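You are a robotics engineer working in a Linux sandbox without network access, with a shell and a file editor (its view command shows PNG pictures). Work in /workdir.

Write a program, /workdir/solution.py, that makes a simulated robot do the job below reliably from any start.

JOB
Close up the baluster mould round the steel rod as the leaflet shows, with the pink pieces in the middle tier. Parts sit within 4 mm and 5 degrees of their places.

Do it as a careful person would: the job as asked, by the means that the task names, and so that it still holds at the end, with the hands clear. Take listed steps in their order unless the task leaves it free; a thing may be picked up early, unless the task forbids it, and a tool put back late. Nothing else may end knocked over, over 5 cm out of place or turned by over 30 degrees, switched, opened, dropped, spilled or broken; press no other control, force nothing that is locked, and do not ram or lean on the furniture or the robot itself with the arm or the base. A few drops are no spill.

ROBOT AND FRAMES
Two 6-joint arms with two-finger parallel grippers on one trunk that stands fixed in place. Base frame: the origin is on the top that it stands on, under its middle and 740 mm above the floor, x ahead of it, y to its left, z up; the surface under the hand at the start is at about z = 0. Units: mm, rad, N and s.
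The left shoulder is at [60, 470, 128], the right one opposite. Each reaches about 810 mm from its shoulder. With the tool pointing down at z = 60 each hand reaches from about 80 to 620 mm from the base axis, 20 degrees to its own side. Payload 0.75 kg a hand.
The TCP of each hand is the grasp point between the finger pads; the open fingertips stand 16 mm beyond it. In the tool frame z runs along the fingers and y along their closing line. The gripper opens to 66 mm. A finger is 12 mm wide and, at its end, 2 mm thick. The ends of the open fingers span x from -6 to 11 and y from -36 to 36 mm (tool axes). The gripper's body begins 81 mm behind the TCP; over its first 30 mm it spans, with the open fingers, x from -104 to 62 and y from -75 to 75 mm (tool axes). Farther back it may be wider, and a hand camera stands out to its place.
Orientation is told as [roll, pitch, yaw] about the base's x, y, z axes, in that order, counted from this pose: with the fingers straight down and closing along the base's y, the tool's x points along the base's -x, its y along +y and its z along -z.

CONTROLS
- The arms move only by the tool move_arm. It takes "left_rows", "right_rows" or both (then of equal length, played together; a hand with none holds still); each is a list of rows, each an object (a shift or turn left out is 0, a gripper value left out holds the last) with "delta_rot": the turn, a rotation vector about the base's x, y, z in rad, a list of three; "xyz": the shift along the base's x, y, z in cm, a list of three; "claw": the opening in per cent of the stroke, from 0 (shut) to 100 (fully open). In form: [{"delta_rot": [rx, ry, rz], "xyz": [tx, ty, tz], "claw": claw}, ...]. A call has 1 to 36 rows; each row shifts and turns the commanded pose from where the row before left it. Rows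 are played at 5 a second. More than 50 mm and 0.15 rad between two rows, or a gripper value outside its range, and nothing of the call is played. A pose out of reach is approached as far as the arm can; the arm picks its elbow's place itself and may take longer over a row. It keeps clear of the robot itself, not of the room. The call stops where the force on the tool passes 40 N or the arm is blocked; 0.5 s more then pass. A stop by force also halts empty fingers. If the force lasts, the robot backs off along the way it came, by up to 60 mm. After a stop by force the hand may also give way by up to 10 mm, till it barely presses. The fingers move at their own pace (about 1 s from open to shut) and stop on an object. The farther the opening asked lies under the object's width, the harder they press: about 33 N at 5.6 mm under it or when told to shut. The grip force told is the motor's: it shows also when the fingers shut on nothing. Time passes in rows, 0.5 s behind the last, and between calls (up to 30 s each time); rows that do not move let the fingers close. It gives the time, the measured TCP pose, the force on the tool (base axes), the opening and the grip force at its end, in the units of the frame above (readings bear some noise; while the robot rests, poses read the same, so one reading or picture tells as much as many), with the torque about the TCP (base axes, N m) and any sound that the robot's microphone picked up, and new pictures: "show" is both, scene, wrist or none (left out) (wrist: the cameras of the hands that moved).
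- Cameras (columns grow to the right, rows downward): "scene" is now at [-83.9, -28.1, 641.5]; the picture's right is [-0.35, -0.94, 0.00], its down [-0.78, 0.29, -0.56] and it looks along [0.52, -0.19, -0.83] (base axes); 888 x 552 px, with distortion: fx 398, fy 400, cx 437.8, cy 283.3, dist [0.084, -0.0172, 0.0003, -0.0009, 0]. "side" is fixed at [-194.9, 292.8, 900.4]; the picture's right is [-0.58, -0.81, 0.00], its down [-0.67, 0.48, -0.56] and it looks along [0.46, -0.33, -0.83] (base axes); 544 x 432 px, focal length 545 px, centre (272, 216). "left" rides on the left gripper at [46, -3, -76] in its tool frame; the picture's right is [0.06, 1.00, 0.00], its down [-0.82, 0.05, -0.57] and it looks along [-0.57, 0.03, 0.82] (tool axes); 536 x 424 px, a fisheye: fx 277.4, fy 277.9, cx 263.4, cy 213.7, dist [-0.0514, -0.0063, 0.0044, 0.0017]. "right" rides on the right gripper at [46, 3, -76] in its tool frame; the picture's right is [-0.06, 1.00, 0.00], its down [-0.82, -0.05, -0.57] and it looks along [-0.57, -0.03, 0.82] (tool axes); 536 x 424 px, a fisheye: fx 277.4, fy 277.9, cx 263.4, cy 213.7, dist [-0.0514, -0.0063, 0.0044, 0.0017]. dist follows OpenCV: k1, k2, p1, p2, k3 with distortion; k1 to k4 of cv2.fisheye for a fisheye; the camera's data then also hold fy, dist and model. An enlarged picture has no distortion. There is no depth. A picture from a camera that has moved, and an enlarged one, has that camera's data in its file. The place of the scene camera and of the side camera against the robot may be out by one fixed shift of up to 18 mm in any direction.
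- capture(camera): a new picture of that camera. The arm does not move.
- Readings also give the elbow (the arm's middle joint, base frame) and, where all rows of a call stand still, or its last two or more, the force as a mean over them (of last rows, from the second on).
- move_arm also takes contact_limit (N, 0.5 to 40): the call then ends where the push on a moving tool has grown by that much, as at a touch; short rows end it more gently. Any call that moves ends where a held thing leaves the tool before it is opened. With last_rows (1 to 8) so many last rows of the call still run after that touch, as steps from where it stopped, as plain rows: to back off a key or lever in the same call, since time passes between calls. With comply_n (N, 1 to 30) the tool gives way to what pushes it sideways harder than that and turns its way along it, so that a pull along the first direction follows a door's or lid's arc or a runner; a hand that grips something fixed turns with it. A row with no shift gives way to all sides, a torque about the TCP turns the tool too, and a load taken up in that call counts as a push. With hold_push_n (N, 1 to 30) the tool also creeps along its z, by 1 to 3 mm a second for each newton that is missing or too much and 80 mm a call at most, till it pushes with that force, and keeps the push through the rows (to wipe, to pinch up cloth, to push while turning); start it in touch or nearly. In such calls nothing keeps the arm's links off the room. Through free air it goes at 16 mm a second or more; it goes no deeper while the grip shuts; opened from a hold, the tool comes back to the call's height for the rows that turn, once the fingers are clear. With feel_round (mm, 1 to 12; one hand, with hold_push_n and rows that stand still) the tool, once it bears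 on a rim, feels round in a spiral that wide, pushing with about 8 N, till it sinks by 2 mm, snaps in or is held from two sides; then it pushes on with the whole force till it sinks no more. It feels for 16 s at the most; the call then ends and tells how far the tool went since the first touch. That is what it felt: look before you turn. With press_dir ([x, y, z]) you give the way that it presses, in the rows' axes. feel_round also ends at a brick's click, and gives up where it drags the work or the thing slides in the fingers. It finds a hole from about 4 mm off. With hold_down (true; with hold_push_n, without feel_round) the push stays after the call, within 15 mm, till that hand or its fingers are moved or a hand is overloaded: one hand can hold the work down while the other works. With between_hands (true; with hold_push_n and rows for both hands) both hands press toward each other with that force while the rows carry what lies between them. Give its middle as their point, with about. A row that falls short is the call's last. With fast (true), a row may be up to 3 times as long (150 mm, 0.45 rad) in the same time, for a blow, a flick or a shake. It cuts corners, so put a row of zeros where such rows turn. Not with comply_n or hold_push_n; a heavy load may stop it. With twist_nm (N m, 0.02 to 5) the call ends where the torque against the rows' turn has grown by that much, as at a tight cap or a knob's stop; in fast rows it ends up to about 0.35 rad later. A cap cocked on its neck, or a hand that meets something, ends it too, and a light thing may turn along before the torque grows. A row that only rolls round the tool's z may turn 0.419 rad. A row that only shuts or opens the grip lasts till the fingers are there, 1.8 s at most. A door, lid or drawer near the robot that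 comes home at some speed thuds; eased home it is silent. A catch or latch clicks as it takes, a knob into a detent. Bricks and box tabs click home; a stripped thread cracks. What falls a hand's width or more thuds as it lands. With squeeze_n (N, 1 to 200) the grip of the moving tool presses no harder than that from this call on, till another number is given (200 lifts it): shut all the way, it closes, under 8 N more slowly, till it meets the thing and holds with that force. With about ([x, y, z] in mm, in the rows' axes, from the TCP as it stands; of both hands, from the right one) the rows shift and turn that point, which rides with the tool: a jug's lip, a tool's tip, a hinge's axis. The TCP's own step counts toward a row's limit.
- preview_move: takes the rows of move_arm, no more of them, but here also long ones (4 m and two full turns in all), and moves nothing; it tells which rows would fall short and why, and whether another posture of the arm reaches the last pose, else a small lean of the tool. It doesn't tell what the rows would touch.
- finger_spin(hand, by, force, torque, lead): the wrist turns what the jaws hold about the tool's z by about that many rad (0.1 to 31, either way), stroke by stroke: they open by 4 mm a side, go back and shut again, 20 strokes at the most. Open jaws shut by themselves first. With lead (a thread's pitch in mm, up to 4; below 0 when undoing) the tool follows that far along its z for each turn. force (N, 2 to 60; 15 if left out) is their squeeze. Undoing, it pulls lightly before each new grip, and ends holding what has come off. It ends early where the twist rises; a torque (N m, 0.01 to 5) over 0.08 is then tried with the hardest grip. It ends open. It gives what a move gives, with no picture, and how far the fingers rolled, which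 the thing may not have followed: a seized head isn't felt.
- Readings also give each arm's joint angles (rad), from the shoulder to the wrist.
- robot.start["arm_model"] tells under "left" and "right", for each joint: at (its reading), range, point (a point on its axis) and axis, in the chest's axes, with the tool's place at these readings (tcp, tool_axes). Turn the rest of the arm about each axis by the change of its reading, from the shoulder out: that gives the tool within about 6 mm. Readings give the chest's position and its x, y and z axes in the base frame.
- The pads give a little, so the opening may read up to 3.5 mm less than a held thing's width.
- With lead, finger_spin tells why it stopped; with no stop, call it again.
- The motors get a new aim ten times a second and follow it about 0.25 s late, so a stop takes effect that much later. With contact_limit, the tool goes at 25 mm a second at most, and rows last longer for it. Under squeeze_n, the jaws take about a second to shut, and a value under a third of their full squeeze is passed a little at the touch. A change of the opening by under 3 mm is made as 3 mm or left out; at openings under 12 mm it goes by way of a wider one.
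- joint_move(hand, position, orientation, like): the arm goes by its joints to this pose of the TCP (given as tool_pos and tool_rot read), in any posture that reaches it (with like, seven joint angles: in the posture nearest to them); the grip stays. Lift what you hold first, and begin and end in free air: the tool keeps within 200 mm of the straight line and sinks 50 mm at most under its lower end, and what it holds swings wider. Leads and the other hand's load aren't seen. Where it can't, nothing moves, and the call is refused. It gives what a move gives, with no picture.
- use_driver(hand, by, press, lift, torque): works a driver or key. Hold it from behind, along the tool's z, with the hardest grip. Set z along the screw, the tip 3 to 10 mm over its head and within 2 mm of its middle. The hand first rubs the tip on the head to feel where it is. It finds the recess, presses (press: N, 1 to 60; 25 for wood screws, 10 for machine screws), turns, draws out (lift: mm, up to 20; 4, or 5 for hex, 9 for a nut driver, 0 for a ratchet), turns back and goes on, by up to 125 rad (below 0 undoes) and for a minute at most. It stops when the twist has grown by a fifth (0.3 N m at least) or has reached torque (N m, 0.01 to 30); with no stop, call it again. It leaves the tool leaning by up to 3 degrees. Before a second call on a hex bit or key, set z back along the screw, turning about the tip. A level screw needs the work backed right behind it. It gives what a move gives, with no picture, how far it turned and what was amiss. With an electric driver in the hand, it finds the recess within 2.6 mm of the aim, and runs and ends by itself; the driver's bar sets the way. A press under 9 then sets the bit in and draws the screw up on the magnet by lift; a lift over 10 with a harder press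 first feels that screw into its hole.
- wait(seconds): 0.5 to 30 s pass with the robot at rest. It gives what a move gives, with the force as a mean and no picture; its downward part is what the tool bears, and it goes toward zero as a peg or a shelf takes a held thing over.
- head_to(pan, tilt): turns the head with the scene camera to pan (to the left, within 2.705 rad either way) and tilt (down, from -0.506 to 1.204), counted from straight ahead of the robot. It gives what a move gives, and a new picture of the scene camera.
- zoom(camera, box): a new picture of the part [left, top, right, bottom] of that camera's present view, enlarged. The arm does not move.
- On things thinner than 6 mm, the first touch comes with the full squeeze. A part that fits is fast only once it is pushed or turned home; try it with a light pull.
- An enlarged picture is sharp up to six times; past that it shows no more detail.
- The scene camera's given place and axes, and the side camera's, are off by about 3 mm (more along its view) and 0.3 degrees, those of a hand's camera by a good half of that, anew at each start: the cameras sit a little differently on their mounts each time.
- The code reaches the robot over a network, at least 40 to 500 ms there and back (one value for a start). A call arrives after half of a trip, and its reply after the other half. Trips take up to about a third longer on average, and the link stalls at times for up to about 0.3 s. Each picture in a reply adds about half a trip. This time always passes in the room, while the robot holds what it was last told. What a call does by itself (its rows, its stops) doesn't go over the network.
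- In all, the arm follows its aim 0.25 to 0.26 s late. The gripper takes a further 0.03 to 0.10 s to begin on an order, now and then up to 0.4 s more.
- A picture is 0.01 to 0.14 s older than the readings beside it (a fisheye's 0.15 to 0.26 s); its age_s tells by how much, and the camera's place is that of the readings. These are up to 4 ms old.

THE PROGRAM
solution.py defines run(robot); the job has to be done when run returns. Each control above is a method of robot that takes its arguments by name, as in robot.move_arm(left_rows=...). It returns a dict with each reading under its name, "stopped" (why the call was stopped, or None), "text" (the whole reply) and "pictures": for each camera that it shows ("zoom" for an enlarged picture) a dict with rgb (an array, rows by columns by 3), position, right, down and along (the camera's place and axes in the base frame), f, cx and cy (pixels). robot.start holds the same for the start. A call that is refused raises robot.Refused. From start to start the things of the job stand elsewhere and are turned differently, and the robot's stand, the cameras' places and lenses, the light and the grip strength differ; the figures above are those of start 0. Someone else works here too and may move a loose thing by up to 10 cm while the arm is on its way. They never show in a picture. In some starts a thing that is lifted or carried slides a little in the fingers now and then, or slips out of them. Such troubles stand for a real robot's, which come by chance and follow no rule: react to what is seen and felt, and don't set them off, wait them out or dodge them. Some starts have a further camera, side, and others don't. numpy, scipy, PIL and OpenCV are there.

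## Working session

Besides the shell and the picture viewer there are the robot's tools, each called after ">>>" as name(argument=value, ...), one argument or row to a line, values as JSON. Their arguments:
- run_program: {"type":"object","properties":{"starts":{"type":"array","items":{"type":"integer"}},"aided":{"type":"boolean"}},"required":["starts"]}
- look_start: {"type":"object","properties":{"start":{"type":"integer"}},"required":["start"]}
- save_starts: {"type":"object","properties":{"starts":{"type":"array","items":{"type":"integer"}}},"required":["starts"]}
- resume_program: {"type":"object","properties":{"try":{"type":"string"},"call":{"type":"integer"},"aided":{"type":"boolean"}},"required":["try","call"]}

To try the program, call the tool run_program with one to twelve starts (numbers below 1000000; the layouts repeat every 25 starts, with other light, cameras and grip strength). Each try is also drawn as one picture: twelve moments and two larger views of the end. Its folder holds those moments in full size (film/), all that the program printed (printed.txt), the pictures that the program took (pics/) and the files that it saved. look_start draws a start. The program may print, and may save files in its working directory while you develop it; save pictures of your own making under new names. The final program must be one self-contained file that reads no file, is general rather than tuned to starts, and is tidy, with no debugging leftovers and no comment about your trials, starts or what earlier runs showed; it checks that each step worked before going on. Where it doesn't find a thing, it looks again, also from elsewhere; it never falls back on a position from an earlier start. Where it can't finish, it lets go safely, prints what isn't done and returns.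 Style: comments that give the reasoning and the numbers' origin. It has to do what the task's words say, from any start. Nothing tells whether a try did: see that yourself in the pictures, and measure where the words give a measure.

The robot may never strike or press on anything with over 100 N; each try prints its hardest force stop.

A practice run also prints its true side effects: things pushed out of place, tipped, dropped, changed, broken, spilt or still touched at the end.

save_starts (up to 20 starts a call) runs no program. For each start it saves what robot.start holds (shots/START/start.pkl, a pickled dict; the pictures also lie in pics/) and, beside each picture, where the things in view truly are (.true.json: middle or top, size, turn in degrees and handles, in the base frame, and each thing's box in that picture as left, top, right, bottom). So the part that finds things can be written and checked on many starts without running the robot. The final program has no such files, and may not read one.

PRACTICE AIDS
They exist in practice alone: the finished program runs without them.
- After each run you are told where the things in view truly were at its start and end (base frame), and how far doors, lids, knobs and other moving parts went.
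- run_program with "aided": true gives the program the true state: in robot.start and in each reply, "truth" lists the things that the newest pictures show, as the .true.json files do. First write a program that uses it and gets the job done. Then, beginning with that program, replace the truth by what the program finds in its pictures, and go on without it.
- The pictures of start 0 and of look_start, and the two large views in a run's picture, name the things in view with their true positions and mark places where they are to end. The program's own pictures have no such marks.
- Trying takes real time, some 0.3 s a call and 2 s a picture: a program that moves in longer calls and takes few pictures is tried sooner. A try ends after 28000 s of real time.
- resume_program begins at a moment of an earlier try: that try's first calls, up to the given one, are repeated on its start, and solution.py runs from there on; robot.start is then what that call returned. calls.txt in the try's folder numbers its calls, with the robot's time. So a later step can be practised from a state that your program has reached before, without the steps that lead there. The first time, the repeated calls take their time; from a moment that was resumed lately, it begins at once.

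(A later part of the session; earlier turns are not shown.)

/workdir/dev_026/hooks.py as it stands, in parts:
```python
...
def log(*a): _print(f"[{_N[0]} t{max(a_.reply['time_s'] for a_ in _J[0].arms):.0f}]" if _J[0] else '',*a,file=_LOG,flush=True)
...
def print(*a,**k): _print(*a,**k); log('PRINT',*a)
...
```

```bash
cd /workdir; grep -E "PLACED|setback" runs/027_start59/log.txt | cut -c1-120; awk '/PLACE upper frame/{f=1} f{print} /PLACED upper frame/{exit}' runs/027_start59/log.txt | grep -E "OFF|REST|wrig|move" | sed -E 's/ dh .* (OFF|REST)/ \1/' | cut -c1-170 | tail -9; python3 - <<'E'
import glob,re,numpy as np
for f in sorted(glob.glob('/workdir/runs/019_*/log.txt')+glob.glob('/workdir/runs/02[07]_*/log.txt')):
    y=[float(re.findall(r'\[([^\]]*)\]',l)[-1].split()[-1]) for l in open(f) if 'PLACED' in l]
    if len(y)>9: print(f.split('/')[-2],np.round(y[1:10],1))
E
```

```text
[63 t90] PLACED rod [ 0.2  0.1 -0. ] [-0.3  0.1 -0. ]
[87 t131] PRINT setback: it left the fingers
[136 t212] PLACED far half of tier 1 [-0.9 -0.2 -0.4] [-0.3  0.  -0.2]
[177 t269] PLACED near half of tier 1 [ 0.4 -0.4 -0.2] [-0.2  0.   0.1]
[225 t345] PLACED lower frame [-0.   0.1  0.1] [-0.2  0.  -0. ]
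[265 t411] PLACED far half of tier 2 [-1.   0.4 -0.2] [-0.3  0.   0.3]
[302 t472] PLACED near half of tier 2 [ 0.6 -1.3 -0.8] [-0.5 -0.   0.3]
[316 t497] PRINT setback: the frame isn't where it should be
[372 t594] PLACED upper frame [-0.3 -0.6 -0.4] [-0.3  0.  -0.2]
[409 t661] PLACED far half of tier 3 [-0.8 -0.4 -0.3] [-0.3  0.   0.1]
[443 t712] PLACED near half of tier 3 [-0.6 -1.3 -0.7] [-0.4 -0.1  1.8]
[467 t767] PRINT setback: it left the fingers
[507 t836] PLACED spout [ 0.4 -1.1  0.4] [-0.3 -0.  -0. ]
[359 t569]   see x1 0.3s m0.80 84/137 82/503 73/39 86/184 81/46 91/237 69/99 61/91 OFF[-0.1  0.6 13.8][-0.2  0.3 -0. ] n[0.1 0. ] n[0.1 0.1]
[360 t574]   wrig 2.0 aim [0. 0. 6.] got [-1.5 -0.5  5.9] [-0.2  0.3 -0. ] F [ 2.  2. -1.]
[361 t579]   wrig 2.0 aim [0.8 0.3 1.4] got [-0.2 -0.8 -0.1] [-0.3  0.3 -0. ] F [-4. -6. -6.]
[362 t584]   wrig 1.2 aim [ 0.4  0.9 -2.5] got [ 0.6  0.8 -0.9] [0.2 0.1 0. ] F [6. 5. 4.]
[364 t584]   see x1 0.3s m0.80 86/115 86/429 76/40 82/200 73/40 85/179 74/90 70/104 OFF[0.6 0.8 1.3][1.7 0.  0.2] n[-0.7 -0.5] n[0.2 0.4]
[365 t586]   move 1 [1.  0.2]
[367 t587]   see x1 0.3s m0.80 87/114 85/437 72/38 86/165 72/49 89/166 75/76 69/99 OFF[-0.7  0.   1.1][ 0.   0.4 -0.1] n[-0.2  0. ] n[-0.2 -0.1]
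[370 t593]   move 1 [4.6 0.8]
[372 t594]   see x1 0.2s m0.78 81/228 85/460 77/83 75/93 69/96 REST[-0.8  0.1 -0.4][-0.3  0.  -0.1]
019_start27 [-0.6 -0.5 -0.1  0.5 -0.7 -0.2 -0.3  1.7  0.7]
019_start29 [-0.1 -0.3  0.3 -0.8  1.4  0.7  0.4  0.3 -0.1]
019_start33 [-0.3  0.8  0.5  0.4  1.1  0.3 -0.2  1.6  0.9]
019_start34 [ 0.  -0.1  0.3 -0.2  1.5  0.3  0.8  2.1 -0.2]
019_start35 [-0.  -0.4  0.1  0.1  1.5  0.3  0.5  1.6  0.5]
019_start36 [0.2 1.  0.7 0.7 1.8 0.9 1.  2.  0.9]
019_start37 [-0.6  0.7  0.2 -0.   1.6  0.3  0.2  0.6 -0.4]
019_start53 [-0.3 -0.2 -0.   0.1  1.3  0.9  0.5  1.6  0.9]
020_start26 [ 0.6 -0.4  0.1  0.   1.7  1.4  1.3  1.7  0.9]
020_start30 [-0.1 -0.1 -0.3 -0.1  1.1 -0.1 -0.2  1.1  0.8]
020_start31 [-0.5 -0.5 -0.  -0.5  1.5  1.   0.8  1.7  0.6]
020_start32 [-0.2 -0.9 -0.1 -0.2  1.1  0.3 -0.1  1.  -0.2]
020_start50 [ 0.  -0.3  0.1 -0.1  0.7  0.1  0.4  1.  -0.2]
020_start62 [ 0.   0.9 -0.  -0.   0.8  0.8  0.3  1.8  0.4]
020_start78 [-0.   0.   0.4  0.8  1.5 -0.1  0.2  0.4  0.6]
027_start52 [-0.2 -0.1 -0.1 -0.4 -0.5 -0.4 -0.4  0.2  0. ]
027_start54 [-0.1  0.8 -0.1 -0.5  0.7  0.1 -0.1  1.3  0.1]
027_start58 [-0.   1.1  0.3  0.1  0.2  0.1  0.   1.   0.2]
027_start59 [-0.2  0.1 -0.   0.3  0.3 -0.2  0.1  1.8 -0. ]
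```

```bash
cd /workdir; ls; ls runs | tail -20; wc -l dev/*.py; diff -rq dev dev_026
```

```text
build.sh
dev
dev_011
dev_014
dev_018
dev_026
dev_old
mont.sh
pics
runs
shots
solution.py
start0
v
020_start78
021_start59
022_start59
023_start55
023_start59
023_start60
023_start84
024_start55
024_start56
024_start59
024_start61
025_start55
025_start57
025_start61
026_start55
026_start61
027_start52
027_start54
027_start58
027_start59
    89 dev/a_base.py
   227 dev/b_shapes.py
   375 dev/c_vision.py
    62 dev/d_kin.py
   235 dev/e_arm.py
   276 dev/f_plan.py
   698 dev/g_job.py
    13 dev/geo.py
   148 dev/hooks.py
    15 dev/layouts.py
    27 dev/m1.py
    13 dev/m2.py
    35 dev/m3.py
    18 dev/m4.py
    20 dev/m5.py
    10 dev/m6.py
    20 dev/m7.py
    23 dev/m8.py
    71 dev/m9.py
     3 dev/sig.py
    41 dev/t1.py
    27 dev/t2.py
    21 dev/t3.py
     9 dev/t4.py
    16 dev/t5.py
    23 dev/tools.py
    41 dev/x1.py
    56 dev/x2.py
    36 dev/x3.py
    12 dev/x4.py
  2660 total
```

```bash
cd /workdir; grep -n "" runs/027_start59/log.txt | sed -n '1,400p' | grep -nE "PLACE|PRINT|PICK" | tail -40
```

```text
15:15:[28 t14] PICK rod left lean50d cost1.7 [537.8 177.7   5.6] r[-0.1  0.2 88.1] entry (0, 0, 58)
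25:25:[42 t50] PLACE rod
39:39:[63 t90] PLACED rod [ 0.2  0.1 -0. ] [-0.3  0.1 -0. ]
42:42:[75 t104] PICK white half right lean28u cost0.7 [223.9 117.6  -0.9] r[ -0.   -0.3 -88.9] entry (0, 48, 38)
50:50:[87 t131] PRINT setback: it left the fingers
57:57:[104 t143] PICK white half left lean28u cost1.0 [112.   35.7  -0.6] r[   0.2   -0.2 -122.2] entry (0, 48, 38)
67:67:[118 t172] PLACE far half of tier 1
79:79:[136 t212] PLACED far half of tier 1 [-0.9 -0.2 -0.4] [-0.3  0.  -0.2]
81:81:[146 t212] PICK white half left lean28u cost1.3 [439.2 203.8  -0.9] r[-0.   0.3 89.6] entry (45, 48, 38)
91:91:[161 t238] PLACE near half of tier 1
102:102:[177 t269] PLACED near half of tier 1 [ 0.4 -0.4 -0.2] [-0.2  0.   0.1]
105:105:[187 t280] PICK frame right lean24u cost1.0 [ 255.5 -332.4    0.8] r[-0.3  0.1 24.2] entry (0, 0, 160)
115:115:[202 t301] PLACE lower frame
130:130:[225 t345] PLACED lower frame [-0.   0.1  0.1] [-0.2  0.  -0. ]
133:133:[233 t345] PICK pink half right lean36u cost1.7 [ 77.9 211.4  -1.4] r[  0.   -0.3 -82. ] entry (0, 48, 38)
143:143:[248 t375] PLACE far half of tier 2
154:154:[265 t411] PLACED far half of tier 2 [-1.   0.4 -0.2] [-0.3  0.   0.3]
157:157:[273 t420] PICK pink half left lean28u cost1.1 [463.6  15.2  -0.3] r[  0.    0.2 118.2] entry (45, 48, 38)
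167:167:[287 t442] PLACE near half of tier 2
178:178:[302 t472] PLACED near half of tier 2 [ 0.6 -1.3 -0.8] [-0.5 -0.   0.3]
181:181:[309 t482] PICK frame right lean24u cost1.6 [ 119.7 -144.6    0.5] r[   0.1   -0.2 -162. ] entry (0, 0, 110)
186:186:[316 t497] PRINT setback: the frame isn't where it should be
192:192:[327 t506] PICK frame right lean0d cost3.4 [125.1 -82.5   0.3] r[ 0.   0.2 17.4] entry (0, 0, 110)
202:202:[345 t542] PLACE upper frame
219:219:[372 t594] PLACED upper frame [-0.3 -0.6 -0.4] [-0.3  0.  -0.2]
222:222:[378 t602] PICK white half left lean28u cost1.2 [221.1 107.9  -0.7] r[ -0.1  -0.2 -82.7] entry (-45, 48, 38)
232:232:[391 t621] PLACE far half of tier 3
244:244:[409 t661] PLACED far half of tier 3 [-0.8 -0.4 -0.3] [-0.3  0.   0.1]
246:246:[413 t661] PICK white half left lean28u cost1.2 [313.4 248.1  -1.1] r[  0.1   0.3 100.3] entry (45, 48, 38)
256:256:[428 t684] PLACE near half of tier 3
267:267:[443 t712] PLACED near half of tier 3 [-0.6 -1.3 -0.7] [-0.4 -0.1  1.8]
270:270:[447 t727] PICK top plate right lean24u cost0.7 [ 450.4 -296.     0.5] r[  0.1  -0.3 -90. ] entry (0, 0, 60)
281:281:[462 t750] PLACE top plate
285:285:[467 t767] PRINT setback: it left the fingers
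291:291:[475 t776] PICK spout right lean20d cost2.1 [ 519.9 -557.5    0.4] r[ -0.   -0.3 -61.4] entry (0, 0, 50.5)
301:301:[490 t800] PLACE spout
313:313:[507 t836] PLACED spout [ 0.4 -1.1  0.4] [-0.3 -0.  -0. ]
316:316:[511 t844] PRINT the mould is closed
317:317:[511 t844] PRINT left 0 calls 511 real 1407 cpu 162
```

```bash
cd /workdir; sed -n '256,317p' runs/027_start59/log.txt | cut -c1-260
```

```text
[428 t684] PLACE near half of tier 3
[429 t689]   travel left miss [-1.6  0.6 -0.7] q [-1.22, 0.38, 1.25, 0.03, 1.01, -2.76]
[431 t690]   see x4 1.7s m0.86 86/188 98/322 81/133 84/181 84/239 90/208 60/7 0/0 dh [ 0.9  4.8 -0.5  1.2  1.1 -0.4] in[-0.7  0.3  0.4  0.5 -0.2  0.3] OFF[-50.7  50.4  36.2][ 1.2  0.8 -0.3] n[0.1 0. ] n[-0.1 -0. ]
[432 t694]   move 1 [0.7 0.1]
[434 t695]   see x1 0.3s m0.81 84/189 95/315 73/58 85/196 90/153 84/123 46/21 54/61 dh [ 0.6 -0.1  0.3 -0.  -0.2 -0.1] in[-1.   0.2  0.5  0.4 -0.1  0.3] OFF[-1.   0.  13.4][-0.1 -0.   0.3] n[ 0.1 -0.1] n[ 1.2 -0.1]
[435 t700]   wrig 2.0 aim [ 0. -0.  5.] got [-0.7 -0.2  1.5] [0.2 0.2 0. ] F [-3.  8. -7.]
[436 t705]   wrig 1.2 aim [-0.3  0.7 -2.5] got [-1.1  0.3  0.2] [-0.4 -0.   0. ] F [-1.  0. -2.]
[438 t706]   see x1 0.3s m0.84 85/188 94/321 74/55 85/153 90/149 86/167 43/20 88/58 dh [ 0.2 -0.1  0.1 -0.2  0.  -0. ] in[-0.7  0.4  0.4  0.5  0.2  0.3] OFF[-0.5  0.6  0.5][-0.4 -0.  -0.3] n[-0.2 -0.7] n[ 1.  -0.4]
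[440 t709]   grip 48.3
[441 t712]   move 1 [2.4 0.5]
[443 t712]   see x11 2.8s m0.72 59/359 84/420 64/174 78/263 76/162 dh [ 2.3  0.3 -0.8  0.2 -0.1 -1.2] REST[-1.6  0.6 -0.7][-0.4 -0.1  1.3]
[443 t712] PLACED near half of tier 3 [-0.6 -1.3 -0.7] [-0.4 -0.1  1.8]
[446 t712]   choose 4.9s
[447 t727]   travel left miss [-2.   0.2  5.2] q [-0.0, -0.16, 1.56, 0.01, 1.74, -0.01]
[447 t727] PICK top plate right lean24u cost0.7 [ 450.4 -296.     0.5] r[  0.1  -0.3 -90. ] entry (0, 0, 60)
[448 t733]   travel right miss [-8.6 -1.6 -2.3] q [-0.04, 0.4, 1.66, 0.45, 1.08, 1.39]
[450 t734]   see x9 1.1s m0.82 81/216 88/403 0/0 0/0 dh [ 5.6  1.5  4.3  0.6 -2.8 -1.4] off[ -2.8 -30.6  70.2   1.   -3.1  -3.1] moved[-0.3  0.2 -0. ]
[452 t738]   move 2 [10.1  1.3]
[454 t739]   see x1 0.1s m0.82 81/163 87/403 0/0 0/0 dh [ 0.2  0.1 -0.4  0.2  0.2 -0.2] off[ -7.7 -13.1  23.1  -0.    1.5  -0.1] moved[-0. -0. -0.]
[455 t741]   move 1 [16.   1.6]
[457 t742]   see x9 1.0s m0.81 79/159 87/398 0/0 0/0 dh [-0.1 -0.5  0.1 -0.1  0.  -0. ] off[-11.3 -10.6  15.6   0.4  -1.4  -1.9] moved[6.2 7.2 1.6]
[458 t745]   move 1 [15.9  2.3]
[459 t746]   grip 20.6
[460 t749]   move 1 [1.7 0.5]
[462 t750]   see x5 1.0s m0.81 81/156 86/392 dh [ 0.3  0.5 -0.7  0.1  0.2  0.2] in[10.6 -1.9 16.   2.7  0.7 -1.9]
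[462 t750] PLACE top plate
[463 t760]   travel right miss [1.8 5.7 1. ] q [0.7, 0.09, 1.43, 0.28, 1.33, 2.26]
[465 t761]   see x4 1.7s m0.70 85/158 81/393 86/86 35/41 58/72 74/141 43/66 84/35 54/17 dh [-3.6  1.8 -0.7 -0.6  1.   1.1] in[11.5 -2.3 16.5  3.   1.3 -2.1] OFF[-3.6  7.5 58.7][-0.8  0.7  1.2] n[-0.6  0.6] n[-0.1  0. ]
[466 t765]   move 1 [2.1 0.3]
[467 t767] PRINT setback: it left the fingers
[468 t770]   move 1 [3.8 1.1]
[469 t776]   travel right miss [-2.8  0.  -5.7] q [-0.01, -0.13, 1.58, 0.01, 1.74, -0.01]
[473 t776] TRACE top plate stack [311.9 -91.8 172. ] r[  0.   -0.2 -86. ]
[474 t776] STOCK leaflet [ 554.4 -164.4   -0. ] -90 | rod holder [537.8 177.7  -0.4] 13 | spout [ 519.9 -557.5    0.4] -1 | base [311.1 -92.9   0. ] -90
[475 t776]   choose 1.5s
[475 t776] PICK spout right lean20d cost2.1 [ 519.9 -557.5    0.4] r[ -0.   -0.3 -61.4] entry (0, 0, 50.5)
[476 t784]   travel right miss [  2.5   1.3 -11.6] q [-0.32, 0.95, 0.71, 0.19, 1.73, -2.33]
[478 t785]   see x11 1.8s m0.85 92/225 88/236 87/38 72/43 dh [ 4.9 -5.4 -1.4  1.3 -1.8  0.1] off[ 19.8 -26.3  57.   -0.1  -0.7  -0. ] moved[-0.2  0.2 -0. ]
[479 t789]   move 1 [1.6 0.5]
[481 t789]   see x1 0.1s m0.88 93/224 88/236 0/0 0/0 dh [-0.3  0.5  0.2 -0.2 -0.2 -0. ] off[ 3.3 -8.8 29.7 -0.6 -0.2  0. ] moved[-0.1  0.1  0. ]
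[484 t794]   move 3 [0.8 0.3]
[486 t795]   see x1 0.1s m0.86 90/220 87/236 0/0 0/0 dh [ 0.1 -0.1  0.2 -0.1  0.  -0. ] off[-0.2 -0.7  0.8 -0.4 -0.1  0.1] moved[-0.  0.  0.]
[487 t797]   grip 48.6
[488 t800]   move 1 [1.2 0.2]
[490 t800]   see x1 0.1s m0.81 86/210 83/203 dh [-0.2  0.2  0.  -0.1  0.  -0. ] in[ 0.4 -1.4  0.8  0.  -0.4 -0.1]
[490 t800] PLACE spout
[491 t809]   travel right miss [0.4 3.8 1.7] q [0.82, 0.66, 0.63, 0.36, 1.96, -1.63]
[493 t809]   see x4 1.3s m0.75 86/208 86/201 74/226 82/183 25/30 46/15 94/6 dh [-3.2  2.1  0.8  0.2  2.7  0.7] in[ 0.2 -0.3  1.   0.1 -0.6  0.5] OFF[-5.1  5.1 52.7][0.1 3.3 0.2] n[-0.1 -0. ]
[495 t814]   move 2 [1.2 0.2]
[496 t816]   move 1 [1.4 0.1]
[498 t816]   see x4 1.5s m0.75 83/209 92/202 77/179 83/330 30/74 46/41 89/31 dh [-0.3  0.2 -0.8 -0.1  0.2 -0.1] in[ 0.1 -0.5  0.8  0.2 -0.3  0.6] OFF[-0.1 -1.  14.9][-0.2 -0.1 -0.3] n[0. 0.]
[499 t823]   wrig 2.0 aim [0. 0. 8.] got [ 0.1 -1.5  5.3] [-0.3  0.2 -0.1] F [-2. -2. -5.]
[500 t828]   wrig 1.2 aim [-0.4  0.2 -2.5] got [-0.5 -1.9  0.8] [ 0.4 -0.5 -0.4] F [4. 6. 3.]
[502 t828]   see x4 1.6s m0.74 84/209 94/194 74/156 84/316 35/87 40/45 85/34 dh [-0.2  0.  -0.1 -0.1 -0.1  0. ] in[ 0.1 -0.5  0.6  0.2 -0.2  0.9] OFF[-0.6 -0.5  0.9][ 0.3 -0.6 -0.5] n[ 0.  -1.4]
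[504 t832]   grip 57.7
[505 t835]   move 1 [3.3 0.5]
[507 t836]   see x1 0.2s m0.77 92/226 96/225 82/262 41/112 62/78 dh [ 0.4  0.   0.6 -0.1 -0.2  0.2] REST[-0.3 -0.7  0.4][-0.3 -0.  -0. ]
[507 t836] PLACED spout [ 0.4 -1.1  0.4] [-0.3 -0.  -0. ]
[508 t844]   travel right miss [-4.9  0.5 -5.1] q [-0.02, -0.17, 1.6, 0.02, 1.7, -0.02]
[511 t844] STOCK leaflet [ 554.4 -164.4   -0. ] -90 | rod holder [537.8 177.7  -0.4] 13 | base [311.1 -92.9   0. ] -90
[511 t844] PRINT the mould is closed
[511 t844] PRINT left 0 calls 511 real 1407 cpu 162
```

```bash
cd /workdir; cat dev/g_job.py
```

```text
# ----------------------------------------------------------------------------- the job
# The leaflet's steps: the part, the height of its foot, its turn against the base, and how deep it goes into its fit.
Step = namedtuple("Step", "name shape height turn depth")
STEPS = [Step("rod", ROD, 10, 0, 20),
         Step("far half of tier 1", WHITE, 30, 0, 7), Step("near half of tier 1", WHITE, 30, np.pi, 7),
         Step("lower frame", FRAME, 72, 0, 8),
         Step("far half of tier 2", PINK, 80, 0, 7), Step("near half of tier 2", PINK, 80, np.pi, 7),
         Step("upper frame", FRAME, 122, 0, 8),
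         Step("far half of tier 3", WHITE, 130, 0, 7), Step("near half of tier 3", WHITE, 130, np.pi, 7),
         Step("top plate", PLATE, 172, 0, 8), Step("spout", SPOUT, 181.5, 0, 10)]
NAMES = {HOLDER: "rod holder", WHITE: "white half", PINK: "pink half", FRAME: "frame", PLATE: "top plate",
         SPOUT: "spout"}
# How a part can lie, upright first: roll and pitch, and the turn on the table after which it looks the same.
HALF_LIES = [(0, 0, 360), (90, 0, 180), (-90, 0, 180), (0, 90, 360)]
LIES = {WHITE: HALF_LIES, PINK: HALF_LIES, FRAME: [(0, 0, 180)], PLATE: [(0, 0, 180), (180, 0, 180)],
        SPOUT: [(0, 0, 1), (180, 0, 1), (0, 84, 360)], ROD: [(0, 90, 180)], BASE: [(0, 0, 180)], HOLDER: [(0, 0, 90)]}
ROUND = (ROD, SPOUT)
OVER_ROD = (FRAME, PLATE, SPOUT)
PARKED = np.array([0, -0.15, 1.57, 0, 1.72, 0])  # drawn in, fingers down, outside the scene camera's view of the parts
# A tier's second half goes in tipped back on the rear edge of its foot, which leaves room for a finger between it
# and its mate. At 12 degrees its shoulder just meets the rim. Let go, it rocks forward into its place.
TIPPED = nudged(STILL, np.array([0, -0.8, 0, -np.radians(12), 0, 0]), np.array([0, 38.4, 0]))


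def poise(step):
    return TIPPED if step.turn else STILL


def on_table(point, margin):
    return -margin < point[0] < 720 + margin and abs(point[1]) < 720 + margin


def stances(shape, upset):
    """The poses in which a part is sought: only upright ones, unless something may have fallen."""
    return [flat(0, 0, 0, np.radians(angle)) @ (resting(shape, roll, pitch) if roll or pitch else STILL)
            for roll, pitch, period in LIES[shape][:None if upset else 1]
            for angle in range(0, period, 3 if shape is ROD else 10)]


def rests(T, view, others):
    """Poses of a fallen rod that a view shows on the same line as T: flat, or propped up on another thing."""
    core, angles = lattice((-2.5, -2.5, 0), (2.5, 2.5, 190), 5), np.radians(np.arange(0, 50, 0.7))
    a, b = view.on_level(view.project(apply(T, np.outer((0, 190), UP))), 4)
    level = Rotation.align_vectors([b - a], [T[:3, 2]])[0].as_matrix() @ T[:3, :3]
    for turn in (STILL, end_over_end(ROD)):
        lying = pose((a + b) / 2 - level @ ROD.middle, level) @ turn
        axis = np.cross(lying[:3, 2], view.eye - lying[:3, 3])
        for start in (lying @ pose(UP * along) for along in range(-64, 65, 5)):
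            raised = [nudged(start, np.r_[0, 0, 0, angle * axis / norm(axis)], start[:3, 3]) for angle in angles]
            points = np.concatenate([apply(R, core) for R in raised])
            inside = np.any([shape.solid(apply(inv(place), points)) for shape, place in others], 0)
            free = list(~inside.reshape(len(raised), -1).any(1))
            yield from (R @ turn for R, here, below in zip(raised, free, [False] + free) if here and not below)


def leeway(part, shift, tilt, turn):
    """`spread` for a part: a round one shows no turn while it stands upright, so none is sought."""
    return spread(shift, (tilt, tilt, 0.01 if part.shape in ROUND and abs(part.T[2, 2]) > 0.9 else turn))


def slop(part):
    """How far a part may be from where it was measured or seated. Only the rod can lean in a seat."""
    return leeway(part, (1, 1, 0.3), 1.5 if part.shape is ROD else 0.3, 1)


def corners(shape):
    """The points at a part's foot that have to go into its fit."""
    if shape in ROUND:
        return np.zeros((1, 3))
    return lattice((-46, 0 if shape in (WHITE, PINK) else -40, 0), (46, 40, 0), 999)


def misfit(shape, T, seat):
    """How far a part's corners are from their places: the most sideways, the lowest and the highest above them."""
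    off = apply(T, corners(shape)) - apply(seat, corners(shape))
    return radius_of(off).max(), off[:, 2].min(), off[:, 2].max()


def needed(shape, support):
    """The support that bears a part out. Grey on grey, the rod may show only one of its two sides."""
    return 0.4 if shape is ROD else support


def doubt(held, before):
    """What a slide in the hand costs a fit: the rim of the rod's hole looks like its foot, one side like the other."""
    slide = apply(held @ inv(before), 10 * UP) - 10 * UP
    return 0.002 * norm(slide) + 0.04 * max(abs(slide[1]) - 2.5, 0)


def merit_of(fits):
    weights = np.sqrt([fit.count for fit in fits])
    return weights @ [fit.support for fit in fits] / max(1 + weights.sum(), 12)


class Job:
    def __init__(self, robot):
        self.head = Head(robot)
        self.arms = [Arm(robot, "left"), Arm(robot, "right")]
        self.others, self.loose, self.stack = [], [], []
        self.plan = None
        self.mishaps = (Setback, robot.Refused)

    @property
    def things(self):
        return self.others + self.loose + self.stack

    @property
    def steps_left(self):
        return STEPS[max(len(self.stack) - 1, 0):]

    def besides(self, part):
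        return [thing for thing in self.things if thing is not part]

    def seat(self, step):
        return self.stack[0].T @ flat(0, 0, step.height, step.turn)

    # ------------------------------------------------------------------------- finding
    def find(self, view, shape, count, upset=False, sigma=spread((6, 6, 0.6), (0.3, 0.3, 6)), within=on_table):
        """Up to `count` parts of a kind that aren't known yet, each borne out by an enlarged picture."""
        def apart(T, poses):
            return all(norm(apply(T, shape.middle) - apply(other, shape.middle)) > 45 for other in poses)

        # A fallen part looks much alike from several sides, so more guesses are tried, and a better fit is asked.
        tries, angle, enough = (count + 29, 0.3, 0.8) if upset else (count + 7, 0.6, 0.7)
        known, hidden = [thing.T for thing in self.things if thing.shape is shape], bodies(self.things)
        sure, fits, tried = [], [], []
        for _, T in sightings(view, shape, stances(shape, upset), within, [(shape, T) for T in known]):
            if not apart(T, known + sure + [old for old in tried if norm(between(T, old)[3:]) < angle]):
                continue
            tried.append(T)
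            close = self.head.close((shape, T))
            fit = search(close, shape, T, sigma, hidden)[0]
            if upset and 0.3 < fit.support < enough:  # it may lean on another thing
                askew = search(close, shape, fit.T, spread(4, 5), hidden)[0]
                fit = askew if askew.good(max(fit.support + 0.1, 0.75)) else fit
            fits.append(fit)
            sure += [fit.T] * int(fit.good(enough))
            if len(sure) == count or len(tried) == tries:
                break
        found = []
        for fit in sorted(fits, key=lambda fit: -fit.support):
            if fit.good(needed(shape, 0.62)) and apart(fit.T, known + found):
                found.append(fit.T)
        return found[:count]

    def outlooks(self):
        """Wide pictures: the usual one, then with the head turned to either side and toward the robot's own foot."""
        pan, tilt = self.head.home
        for angles in ((pan, tilt), (pan + 0.5, tilt), (pan - 0.5, tilt), (pan, 1.2)):
            yield self.head.wide(angles)

    def survey(self):
        """Find the base, which is screwed down level and so tells the scene camera's error, then all the rest."""
        for arm in self.arms:  # up first: the hands start only a little above the rod
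            arm.sweep([arm.q + [0, -0.2, 0.08, 0, 0.1, 0], np.r_[arm.q[0], PARKED[1:]], PARKED])
        for view in self.outlooks():
            found = self.find(view, BASE, 1, sigma=spread(10, (1, 1, 6)))
            if found:
                break
        else:
            raise Setback("the base isn't found")
        T = found[0]
        self.head.settle(flat(T[0, 3], T[1, 3], 0, yaw_of(T)) @ inv(T))
        self.stack.append(Part("base", BASE, flat(T[0, 3], T[1, 3], 0, wrap(yaw_of(T), np.pi) % -np.pi)))
        leans = [flat(0, 0, 0, np.radians(angle)) @ pose(rotation=rot([-0.47, 0, 0])) for angle in range(-120, -59, 5)]
        self.others += [Part("leaflet", LEAFLET, T) for _, T in sightings(self.head.last, LEAFLET, leans, on_table)[:1]]
        self.take_stock(False)

    def missing(self, shape):
        needed = 1 if shape is HOLDER else sum(step.shape is shape for step in self.steps_left)
        return max(needed - sum(thing.shape is shape for thing in self.others + self.loose), 0)

    def close_up(self, part):
        """An enlarged picture of a part, and what may hide it there."""
        self.head.face(part)
        hidden = bodies(self.besides(part)) + [body for arm in self.arms for body in arm.bodies()]
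        return self.head.close((part.shape, part.T)), hidden

    def is_held(self, part):
        return any(part is arm.load for arm in self.arms)

    def still_there(self, part):
        """Whether an enlarged picture bears out a part's pose, or shows too little of it to tell."""
        if self.is_held(part):
            return True
        view, hidden = self.close_up(part)
        fit = polish(view, part.shape, part.T, slop(part), hidden)
        return fit.good(needed(part.shape, 0.55)) or fit.count < 60

    def trace(self, part):
        """A part let go or lost above the table may be home, or askew in its seat. If not, it is sought anew."""
        step = self.steps_left[0]
        if part.shape is step.shape:
            part.T = self.seat(step)
            view, hidden = self.close_up(part)
            home = polish(view, part.shape, part.T, slop(part), hidden)
            askew = search(view, part.shape, part.T, leeway(part, 4, 4, 4), hidden)[0]
            if home.good(max(askew.support - 0.04, 0.62)):
                part.T = home.T
                return self.seated(part)
            if askew.good(0.7):
                part.T = askew.T
                return
        self.loose.remove(part)

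    def seated(self, part):
        self.loose.remove(part)
        self.stack.append(part)

    def fallen_rod(self, view):
        """The rod on the table, if this wide picture shows it."""
        def in_the_open(point, margin):  # the foot of the base, of the leaflet or of the wall would pass for a rod
            return on_table(point, margin) and point[0] < back + margin and room.gaps(point[None])[0] > 10 - margin

        room, hidden, found = Room(self.things), bodies(self.things), []
        back = 50 + min([thing.T[0, 3] for thing in self.others if thing.shape is LEAFLET], default=620)
        for T in self.find(view, ROD, 6, True, within=in_the_open):
            # A rod fits much better where it is than a length further on, whereas a streak in the table runs on.
            close = self.head.close((ROD, T @ pose(UP * -100)), (ROD, T @ pose(UP * 100)))
            beyond = max(polish(close, ROD, T @ pose(UP * z), spread(1, 0.7), hidden).support for z in (-195, 195))
            close = self.head.close((ROD, T @ pose(UP * -40)), (ROD, T @ pose(UP * 40)))
            fits = [polish(close, ROD, R, spread(1.5, 0.7), hidden) for R in rests(T, close, hidden)]
            found += [(fit.support * min(fit.count / 200, 1) ** 0.3 - beyond, fit.T) for fit in fits]
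        worth, T = max(found, key=first, default=(0, None))
        return [Part("rod", ROD, T)] if worth > 0.3 else []

    def find_rod(self, upset):
        """The rod stands in its holder, 6 mm up, unless that is seen empty and the rod is found on the table."""
        rods = [Part("rod", ROD, thing.T @ pose((0, 0, 6))) for thing in self.others if thing.shape is HOLDER]
        if upset and not any(map(self.still_there, rods)):
            return next(filter(None, map(self.fallen_rod, self.outlooks())), rods)
        return rods

    def take_stock(self, upset):
        """With the arms parked: keep the things that are still in their places, and look for the rest."""
        astray = [part for part in self.loose if part.bottom > 9 and not self.is_held(part)]
        self.others = [thing for thing in self.others if thing.shape is LEAFLET or self.still_there(thing)]
        self.loose = [part for part in self.loose if part in astray or self.still_there(part)]
        while len(self.stack) > 1 and not self.still_there(self.stack[-1]):
            astray.insert(0, self.stack.pop())
            self.loose.append(astray[0])
        for part in astray:
            self.trace(part)
        for view in self.outlooks():
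            for shape, name in NAMES.items():
                if self.missing(shape):
                    found = [Part(name, shape, T) for T in self.find(view, shape, self.missing(shape), upset)]
                    (self.others if shape is HOLDER else self.loose).extend(found)
            if not any(map(self.missing, NAMES)):
                break
        if self.missing(ROD):
            self.loose += self.find_rod(upset)

    # ------------------------------------------------------------------------- measuring
    def settle(self, arm, wrist, scene, free, marks, of_part=STILL, of_hand=STILL):
        """Fit some parts and the hand to both cameras at once, after a first move of the first part and the hand.

        `free` maps each part to its leeway. The scene camera sees these parts in the room; the hand's camera sees
        them, and the `marks`, from the hand. Returns the merit, the first part's own merit, the poses and the hand.
        """
        part = next(iter(free))
        hand, view = of_hand @ arm.true, wrist.moved(of_hand)
        poses = {thing: of_part @ thing.T if thing is part else thing.T for thing in self.things}
        sights = []
        for thing in [*free, *marks]:
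            around = [(other.shape, T) for other, T in poses.items() if other is not thing]
            signs = [int(thing is other) for other in free]
            sights.append((view, thing.shape, poses[thing], around + [(Hand(arm.opening, ()), hand)], signs + [-1]))
            if thing in free:
                sights.append((scene, thing.shape, poses[thing], around + arm.bodies(hand, arm.opening), signs + [0]))
        sigma = np.concatenate([*free.values(), spread(3, 1)])  # the hand's error changes that much on a short move
        moves, fits = refine(sights, apply(poses[part], part.shape.middle), sigma)
        found = {thing: move @ poses[thing] for thing, move in zip(free, moves)}
        return merit_of(fits), merit_of(fits[:2]), found, moves[-1] @ hand

    def hand_moves(self, arm, wrist, mark, sigma):
< truncated lines 277-398 >
...s touched down early
            for height, pace in ((8, 10), (-3, 3)):  # in the end the soft arm presses it down lightly
                with suppress(Setback):
                    self.sight_held(arm, height > 0)
                if arm.load:
                    arm.follow(arm.line(shifted(T, UP * height) @ inv(arm.held), pace), learn=height > 0)
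        if arm.load:
            arm.let_go()
            arm.draw_back()

    def put_away(self, plan):
        """Put a held part back, or on a free spot. The rod goes back in its holder only if it can't be laid flat."""
        arm, part, back = plan.arm, plan.part, plan.start
        room, eye = Room(self.besides(part)), self.head.last.eye
        spots = [pose(spot) @ heading @ plan.way.rest for spot in self.free_spots(part) for heading in turns(8)]
        for place in [back] * (part.shape is not ROD) + spots:
            for _, turn, _, _ in ways_to_put(arm, part.shape, plan.way, inv(arm.held), place, None, room, eye):
                return self.set_down(arm, place @ turn)
        for holder in self.others:
            if holder.shape is HOLDER and part.shape is ROD and abs(back[2, 2]) > 0.9:
                back = shifted(back, (holder.middle - apply(back, ROD.middle)) * [1, 1, 0])
        self.set_down(arm, back)

    def regroup(self, upset):
        """Get both hands out of the way, with whatever they hold, and see how things stand."""
        for arm in self.arms:
            fingers = apply(arm.true, Hand(arm.opening).finger_points())
            if not arm.load and Room(self.things).gaps(fingers).min() < 15:
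                with suppress(Setback):  # out of reach that way, the hand leaves upward
                    arm.draw_back()
            self.park(arm)
        self.take_stock(upset)

    # ------------------------------------------------------------------------- deciding
    def fittings(self, parts, step, things):
        return plans(self.arms, parts, HANDLING[step.shape], self.seat(step) @ poise(step), step, things,
                     self.head.last.eye, self.stack[-1:] if step.turn else ())

    def free_spots(self, part):
        """Places within the arms' easy reach that have room for a part; those on its way to the base first."""
        spots = np.array([(x, y, 0) for x in range(170, 500, 80) for y in range(-360, 361, 80)], float)
        spare = Room(self.besides(part)).gaps(spots + 10 * UP) - part.shape.reach
        detour = radius_of(spots - part.middle) + radius_of(spots - self.stack[0].middle)
        return [spots[k] for k in np.argsort(detour - 4 * spare.clip(None, 60)) if spare[k] > 15]

    def moves(self, part, way, place):
        return plans(self.arms, [part], way, place @ way.rest, None, self.things, self.head.last.eye, [part])

    def shiftings(self, part, way, spot, step):
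        """Plans to set a part down on a spot, such that it can be taken from there to its seat."""
        found = []
        for place in (pose(spot) @ heading for heading in turns(8)):
            moves = self.moves(part, way, place)
            landed = Part(part.name, part.shape, place @ (way.rest if way.lands is None else way.lands))
            onward = [plan.cost for plan in self.fittings([landed], step, self.besides(part))] if moves else []
            found += [plan._replace(cost=plan.cost + min(onward)) for plan in moves if onward]
        return found

    def options(self, step):
        """Lists of plans: straight to the seat, or by way of a free spot if a part lies awkwardly or has fallen."""
        parts = [part for part in self.loose if part.shape is step.shape]
        if not parts:
            raise Setback(f"the {step.name} isn't found")
        place = apply(self.seat(step), step.shape.middle)
        parts = [part for part in parts if norm(part.middle - place) < 45] or parts  # one that hangs in the seat first
        yield self.fittings(parts, step, self.things)
        for part in parts:
            spots = self.free_spots(part)[:5]
            for spot in spots:
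                for ways in (HANDLING, TURNING):
                    if step.shape in ways:
                        yield self.shiftings(part, ways[step.shape], spot, step)
            if step.shape in TURNING and all(radius_of(spot - part.middle) > 30 for spot in spots):
                # Too hemmed in to be turned: it is first lifted out as it lies.
                way = TURNING[step.shape]._replace(rest=shifted(part.T, -part.middle * [1, 1, 0]))
                for spot in spots:
                    yield [plan for heading in turns(8) for plan in self.moves(part, way, pose(spot) @ heading)]

    def rehearse(self, plan):
        """Whether there is a clear way to the part and on into its seat, all within the arm's reach."""
        arm, way = plan.arm, plan.way
        taken, put = plan.start @ plan.grasp, plan.seat @ plan.turn @ plan.grasp
        poses = (taken @ pose((0, 0, -STANDOFF)), taken @ pose((0, 0, 6)), shifted(taken, UP * way.lift),
                 arriving(put, plan.seat, plan.entry), shifted(put, -6 * UP))
        standoff, grasp, lifted, entry, seated = map(arm.joints, poses)
        try:
            there = route(arm, arm.q, standoff, Room(self.things), hand_points(way.gap))
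            loaded = hand_points(way.width[1], plan.part.shape, inv(plan.grasp))
            onward = route(arm, lifted, entry, Room(self.besides(plan.part)), loaded)
        except Setback:
            return False
        return arm.can_follow(there + [grasp, lifted] + onward + [seated])

    def choose(self, step, failed):
        """The cheapest plan that can be done. One that is like a failed one costs more."""
        def cost(plan):
            return plan.cost + 0.6 * sum(old.arm is plan.arm and norm(between(old.grasp, plan.grasp)[3:]) < 0.5
                                         for old in failed)

        for options in self.options(step):
            for plan in sorted(options, key=cost)[:20]:
                if self.rehearse(plan):
                    return plan
        raise Setback(f"no arm can take the {step.name}")

    def attempt(self, failed):
        """The next step of the leaflet. After two setbacks with one grip the part is taken anew."""
        step, plan = self.steps_left[0], self.plan
        patience = 5 if step.shape is ROD else 2  # the rod is hard to put down
        if plan and plan.arm.load and (sum(old is plan for old in failed) >= patience or plan.step not in (step, None)):
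            self.put_away(plan)
            self.regroup(True)
        if not (plan and plan.arm.load):
            plan = self.plan = self.choose(step, [old for old in failed if old])
            for arm in self.arms:
                if arm is not plan.arm:
                    self.park(arm)
            self.pick(plan)
        if plan.step:
            Fitting(self, plan).carry_out()
        else:
            self.set_down(plan.arm, plan.seat @ plan.turn)
            self.regroup(True)
        self.plan = None

    def build(self):
        """Step by step, with a fresh look at everything after a setback, when a part has been moved, and at the end."""
        failed = []
        for _ in range(4 * len(STEPS)):
            try:
                if failed or not self.steps_left or not all(map(self.still_there, self.loose)):
                    self.regroup(bool(failed))
                if not self.steps_left:
                    return
                self.attempt(failed)
                failed = []
            except self.mishaps as why:
                print("setback:", why)
                failed.append(self.plan)
                if len(failed) == 8:
                    return

    def wind_up(self):
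        """Leave nothing in the fingers, and the hands clear."""
        for arm in self.arms:
            if arm.load:
                with suppress(*self.mishaps):
                    self.put_away(self.plan)
            with suppress(*self.mishaps):
                if arm.load:
                    arm.sink()
                    arm.let_go()
                    arm.draw_back()
                self.park(arm)


class Fitting:
    """Bringing a held part into its seat on the stack."""

    def __init__(self, job, plan):
        step = self.step = plan.step
        self.job, self.plan = job, plan
        self.arm, self.part, self.shape = plan.arm, plan.part, step.shape
        self.turn = poise(step) @ plan.turn
        built = list(zip(job.stack[2:], STEPS[1:]))
        level = max([done.height for _, done in built if done.height < step.height], default=0)
        self.under = [part for part, done in built if done.height == level]
        self.near = self.under + [part for part, done in built if done.height == step.height]
        self.marks = [part for part in job.stack[::-1] if part.shape in (BASE, FRAME) and part not in self.near]

    def seat(self):
        """The seat on the parts below as they really lie: every fit has 1 mm of play each way."""
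        base = self.job.stack[0].T
        below = [part.T for part in self.under] or [base]
        x, y, _ = np.mean([T[:3, 3] for T in below], 0)
        yaw = yaw_of(base) + np.mean([wrap(yaw_of(T) - yaw_of(base), np.pi) for T in below]) * (self.shape not in ROUND)
        return flat(x, y, self.step.height, yaw + self.step.turn)

    def hand(self, seat, shift):
        """The hand's pose that has the part at this shift from a seat."""
        return seat @ pose(shift) @ self.turn @ inv(self.arm.held)

    def foot(self):
        return apply(self.arm.held, corners(self.shape).mean(0))

    def misfit(self):
        return misfit(self.shape, self.arm.true @ self.arm.held, self.seat() @ self.turn)

    def look(self, rough=False):
        self.job.sight_held(self.arm, rough, self.near, self.marks)

    def hover(self):
        """Get the part just above its rim, near enough for the chamfers and the sway to catch it."""
        above = (0, 2 * (self.shape in (WHITE, PINK)), self.step.depth + 6)  # a half stays shy of its mate
        for _ in range(4):
            self.arm.move(self.hand(self.seat(), above), 1.8, pace=12, point=self.foot())
            self.look()
            if self.arm.miss(self.hand(self.seat(), above), self.foot())[0] < 3:
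                break

    def lower(self, sway):
        """Work the part down. The chamfers are too rough to steer it, but act as a ratchet while it circles.

        Each round aims only 4.5 mm below where the part is, which presses with some 3 N: more would twist it in
        the fingers and make the soft arm skid.
        """
        arm, depth, bias, stalls = self.arm, self.step.depth, np.zeros(3), 0
        while stalls < 2:
            _, low, high = self.misfit()
            height = (low + high) / 2
            inside = height < depth - 3.5
            seat = blend(self.seat(), self.job.seat(self.step), 0.5 * inside)
            level = -2.5 if inside else min(height - 4.5, depth - 2)
            arm.wriggle(self.hand(seat, bias + UP * level), sway * (0.6 if inside else 1), self.foot())
            there = apply(inv(seat) @ arm.true, self.foot()) - apply(self.turn, corners(self.shape).mean(0))
            if inside:
                return
            bias = np.clip(bias - 0.5 * there * [1, 1, 0], -2, 2)
            stalls += there[2] > height - 1

    def is_in(self):
        """All corners are well past the chamfers, so that the part would slide home by itself."""
        tilt = tilt_of(inv(self.seat() @ self.turn) @ self.part.T)
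        return self.misfit()[2] < max(3.5, self.step.depth - 10) and tilt < 3.5

    def true_up(self):
        """Draw the seated part over the base's middle: the play of the fits adds up, tier by tier, to over 4 mm."""
        for _ in range(3):
            if radius_of(self.part.middle - self.job.stack[0].middle) > 1.2:  # the cameras tell it to about 1 mm
                self.arm.move(self.hand(self.job.seat(self.step), UP * max(self.misfit()[1], 1)), 0.8, tries=1)
                self.look()

    def look_after(self):
        """Measure the part once it is let go. The rod may lean by 2 degrees against any side of its hole."""
        seat = self.part.T = self.seat() @ self.plan.turn
        play, leans = leeway(self.part, 1.3, 2, 1.2), [0]
        if self.shape is ROD:
            play, leans = leeway(self.part, (0.5, 0.5, 0.2), 0.4, 0), np.radians([0, -2, 2])
        guesses = [nudged(STILL, np.array([0, 0, 0, a, b, 0]), seat[:3, 3]) for a in leans for b in leans]
        self.job.sight_loose(self.arm, self.part, False, play, (self.near + self.marks)[:3], guesses)

    def stand_rod(self):
        """Leaning into a corner, the rod's middle would be 4 mm off, so it is set up again till it stays upright."""
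        for _ in range(5):
            if not self.arm.load:
                self.arm.take(self.plan)
                self.look()
            self.true_up()
            self.arm.let_go(20)
            self.look_after()
            if tilt_of(self.part.T) < 0.8:  # twice what the cameras are off by
                return

    def is_home(self):
        self.look_after()
        sideways, _, high = misfit(self.shape, self.part.T, self.seat() @ self.plan.turn)
        return sideways < 5 and high < 2.5 and tilt_of(self.part.T) < 3.5  # outside its fit it would lie 6 mm too high

    def carry_out(self):
        """Arrive, then lower the part with a sway that grows from 2 to 4 mm, from a fresh hover every second try."""
        job, arm, part = self.job, self.arm, self.part
        job.head.face(job.stack[0])
        job.travel(arm, arm.joints(self.hand(self.seat(), self.plan.entry)))
        self.look(rough=True)
        if arm.miss(self.hand(self.seat(), self.plan.entry), self.foot())[0] > (4 if part.shape in OVER_ROD else 12):
            arm.move(self.hand(self.seat(), self.plan.entry), 3, point=self.foot(), tries=2)
        for attempt in range(8):
            if attempt % 2 == 0:
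                self.hover()
            self.lower((1.5 if part.shape is ROD else 2) * (1 + 0.15 * attempt))
            self.look()
            if self.is_in():
                break
        else:
            self.hover()
            arm.move(self.hand(self.seat(), self.plan.entry), 8, pace=10, tries=1)
            raise Setback("it doesn't go into its seat")
        if part.shape is ROD:
            self.stand_rod()
        else:
            if part.shape in OVER_ROD:
                self.true_up()
            arm.let_go(5 if self.step.turn else 9)  # a finger stands between a near half and its mate
        arm.draw_back()
        if not self.is_home():
            raise Setback("it doesn't lie in its seat")
        job.seated(part)


def run(robot):
    job = Job(robot)
    try:
        job.survey()
        job.build()
    except job.mishaps as why:
        print("stopped:", why)
    job.wind_up()
    if job.steps_left:
        print("not done:", ", ".join(step.name for step in job.steps_left))
    else:
        print("the mould is closed")
```

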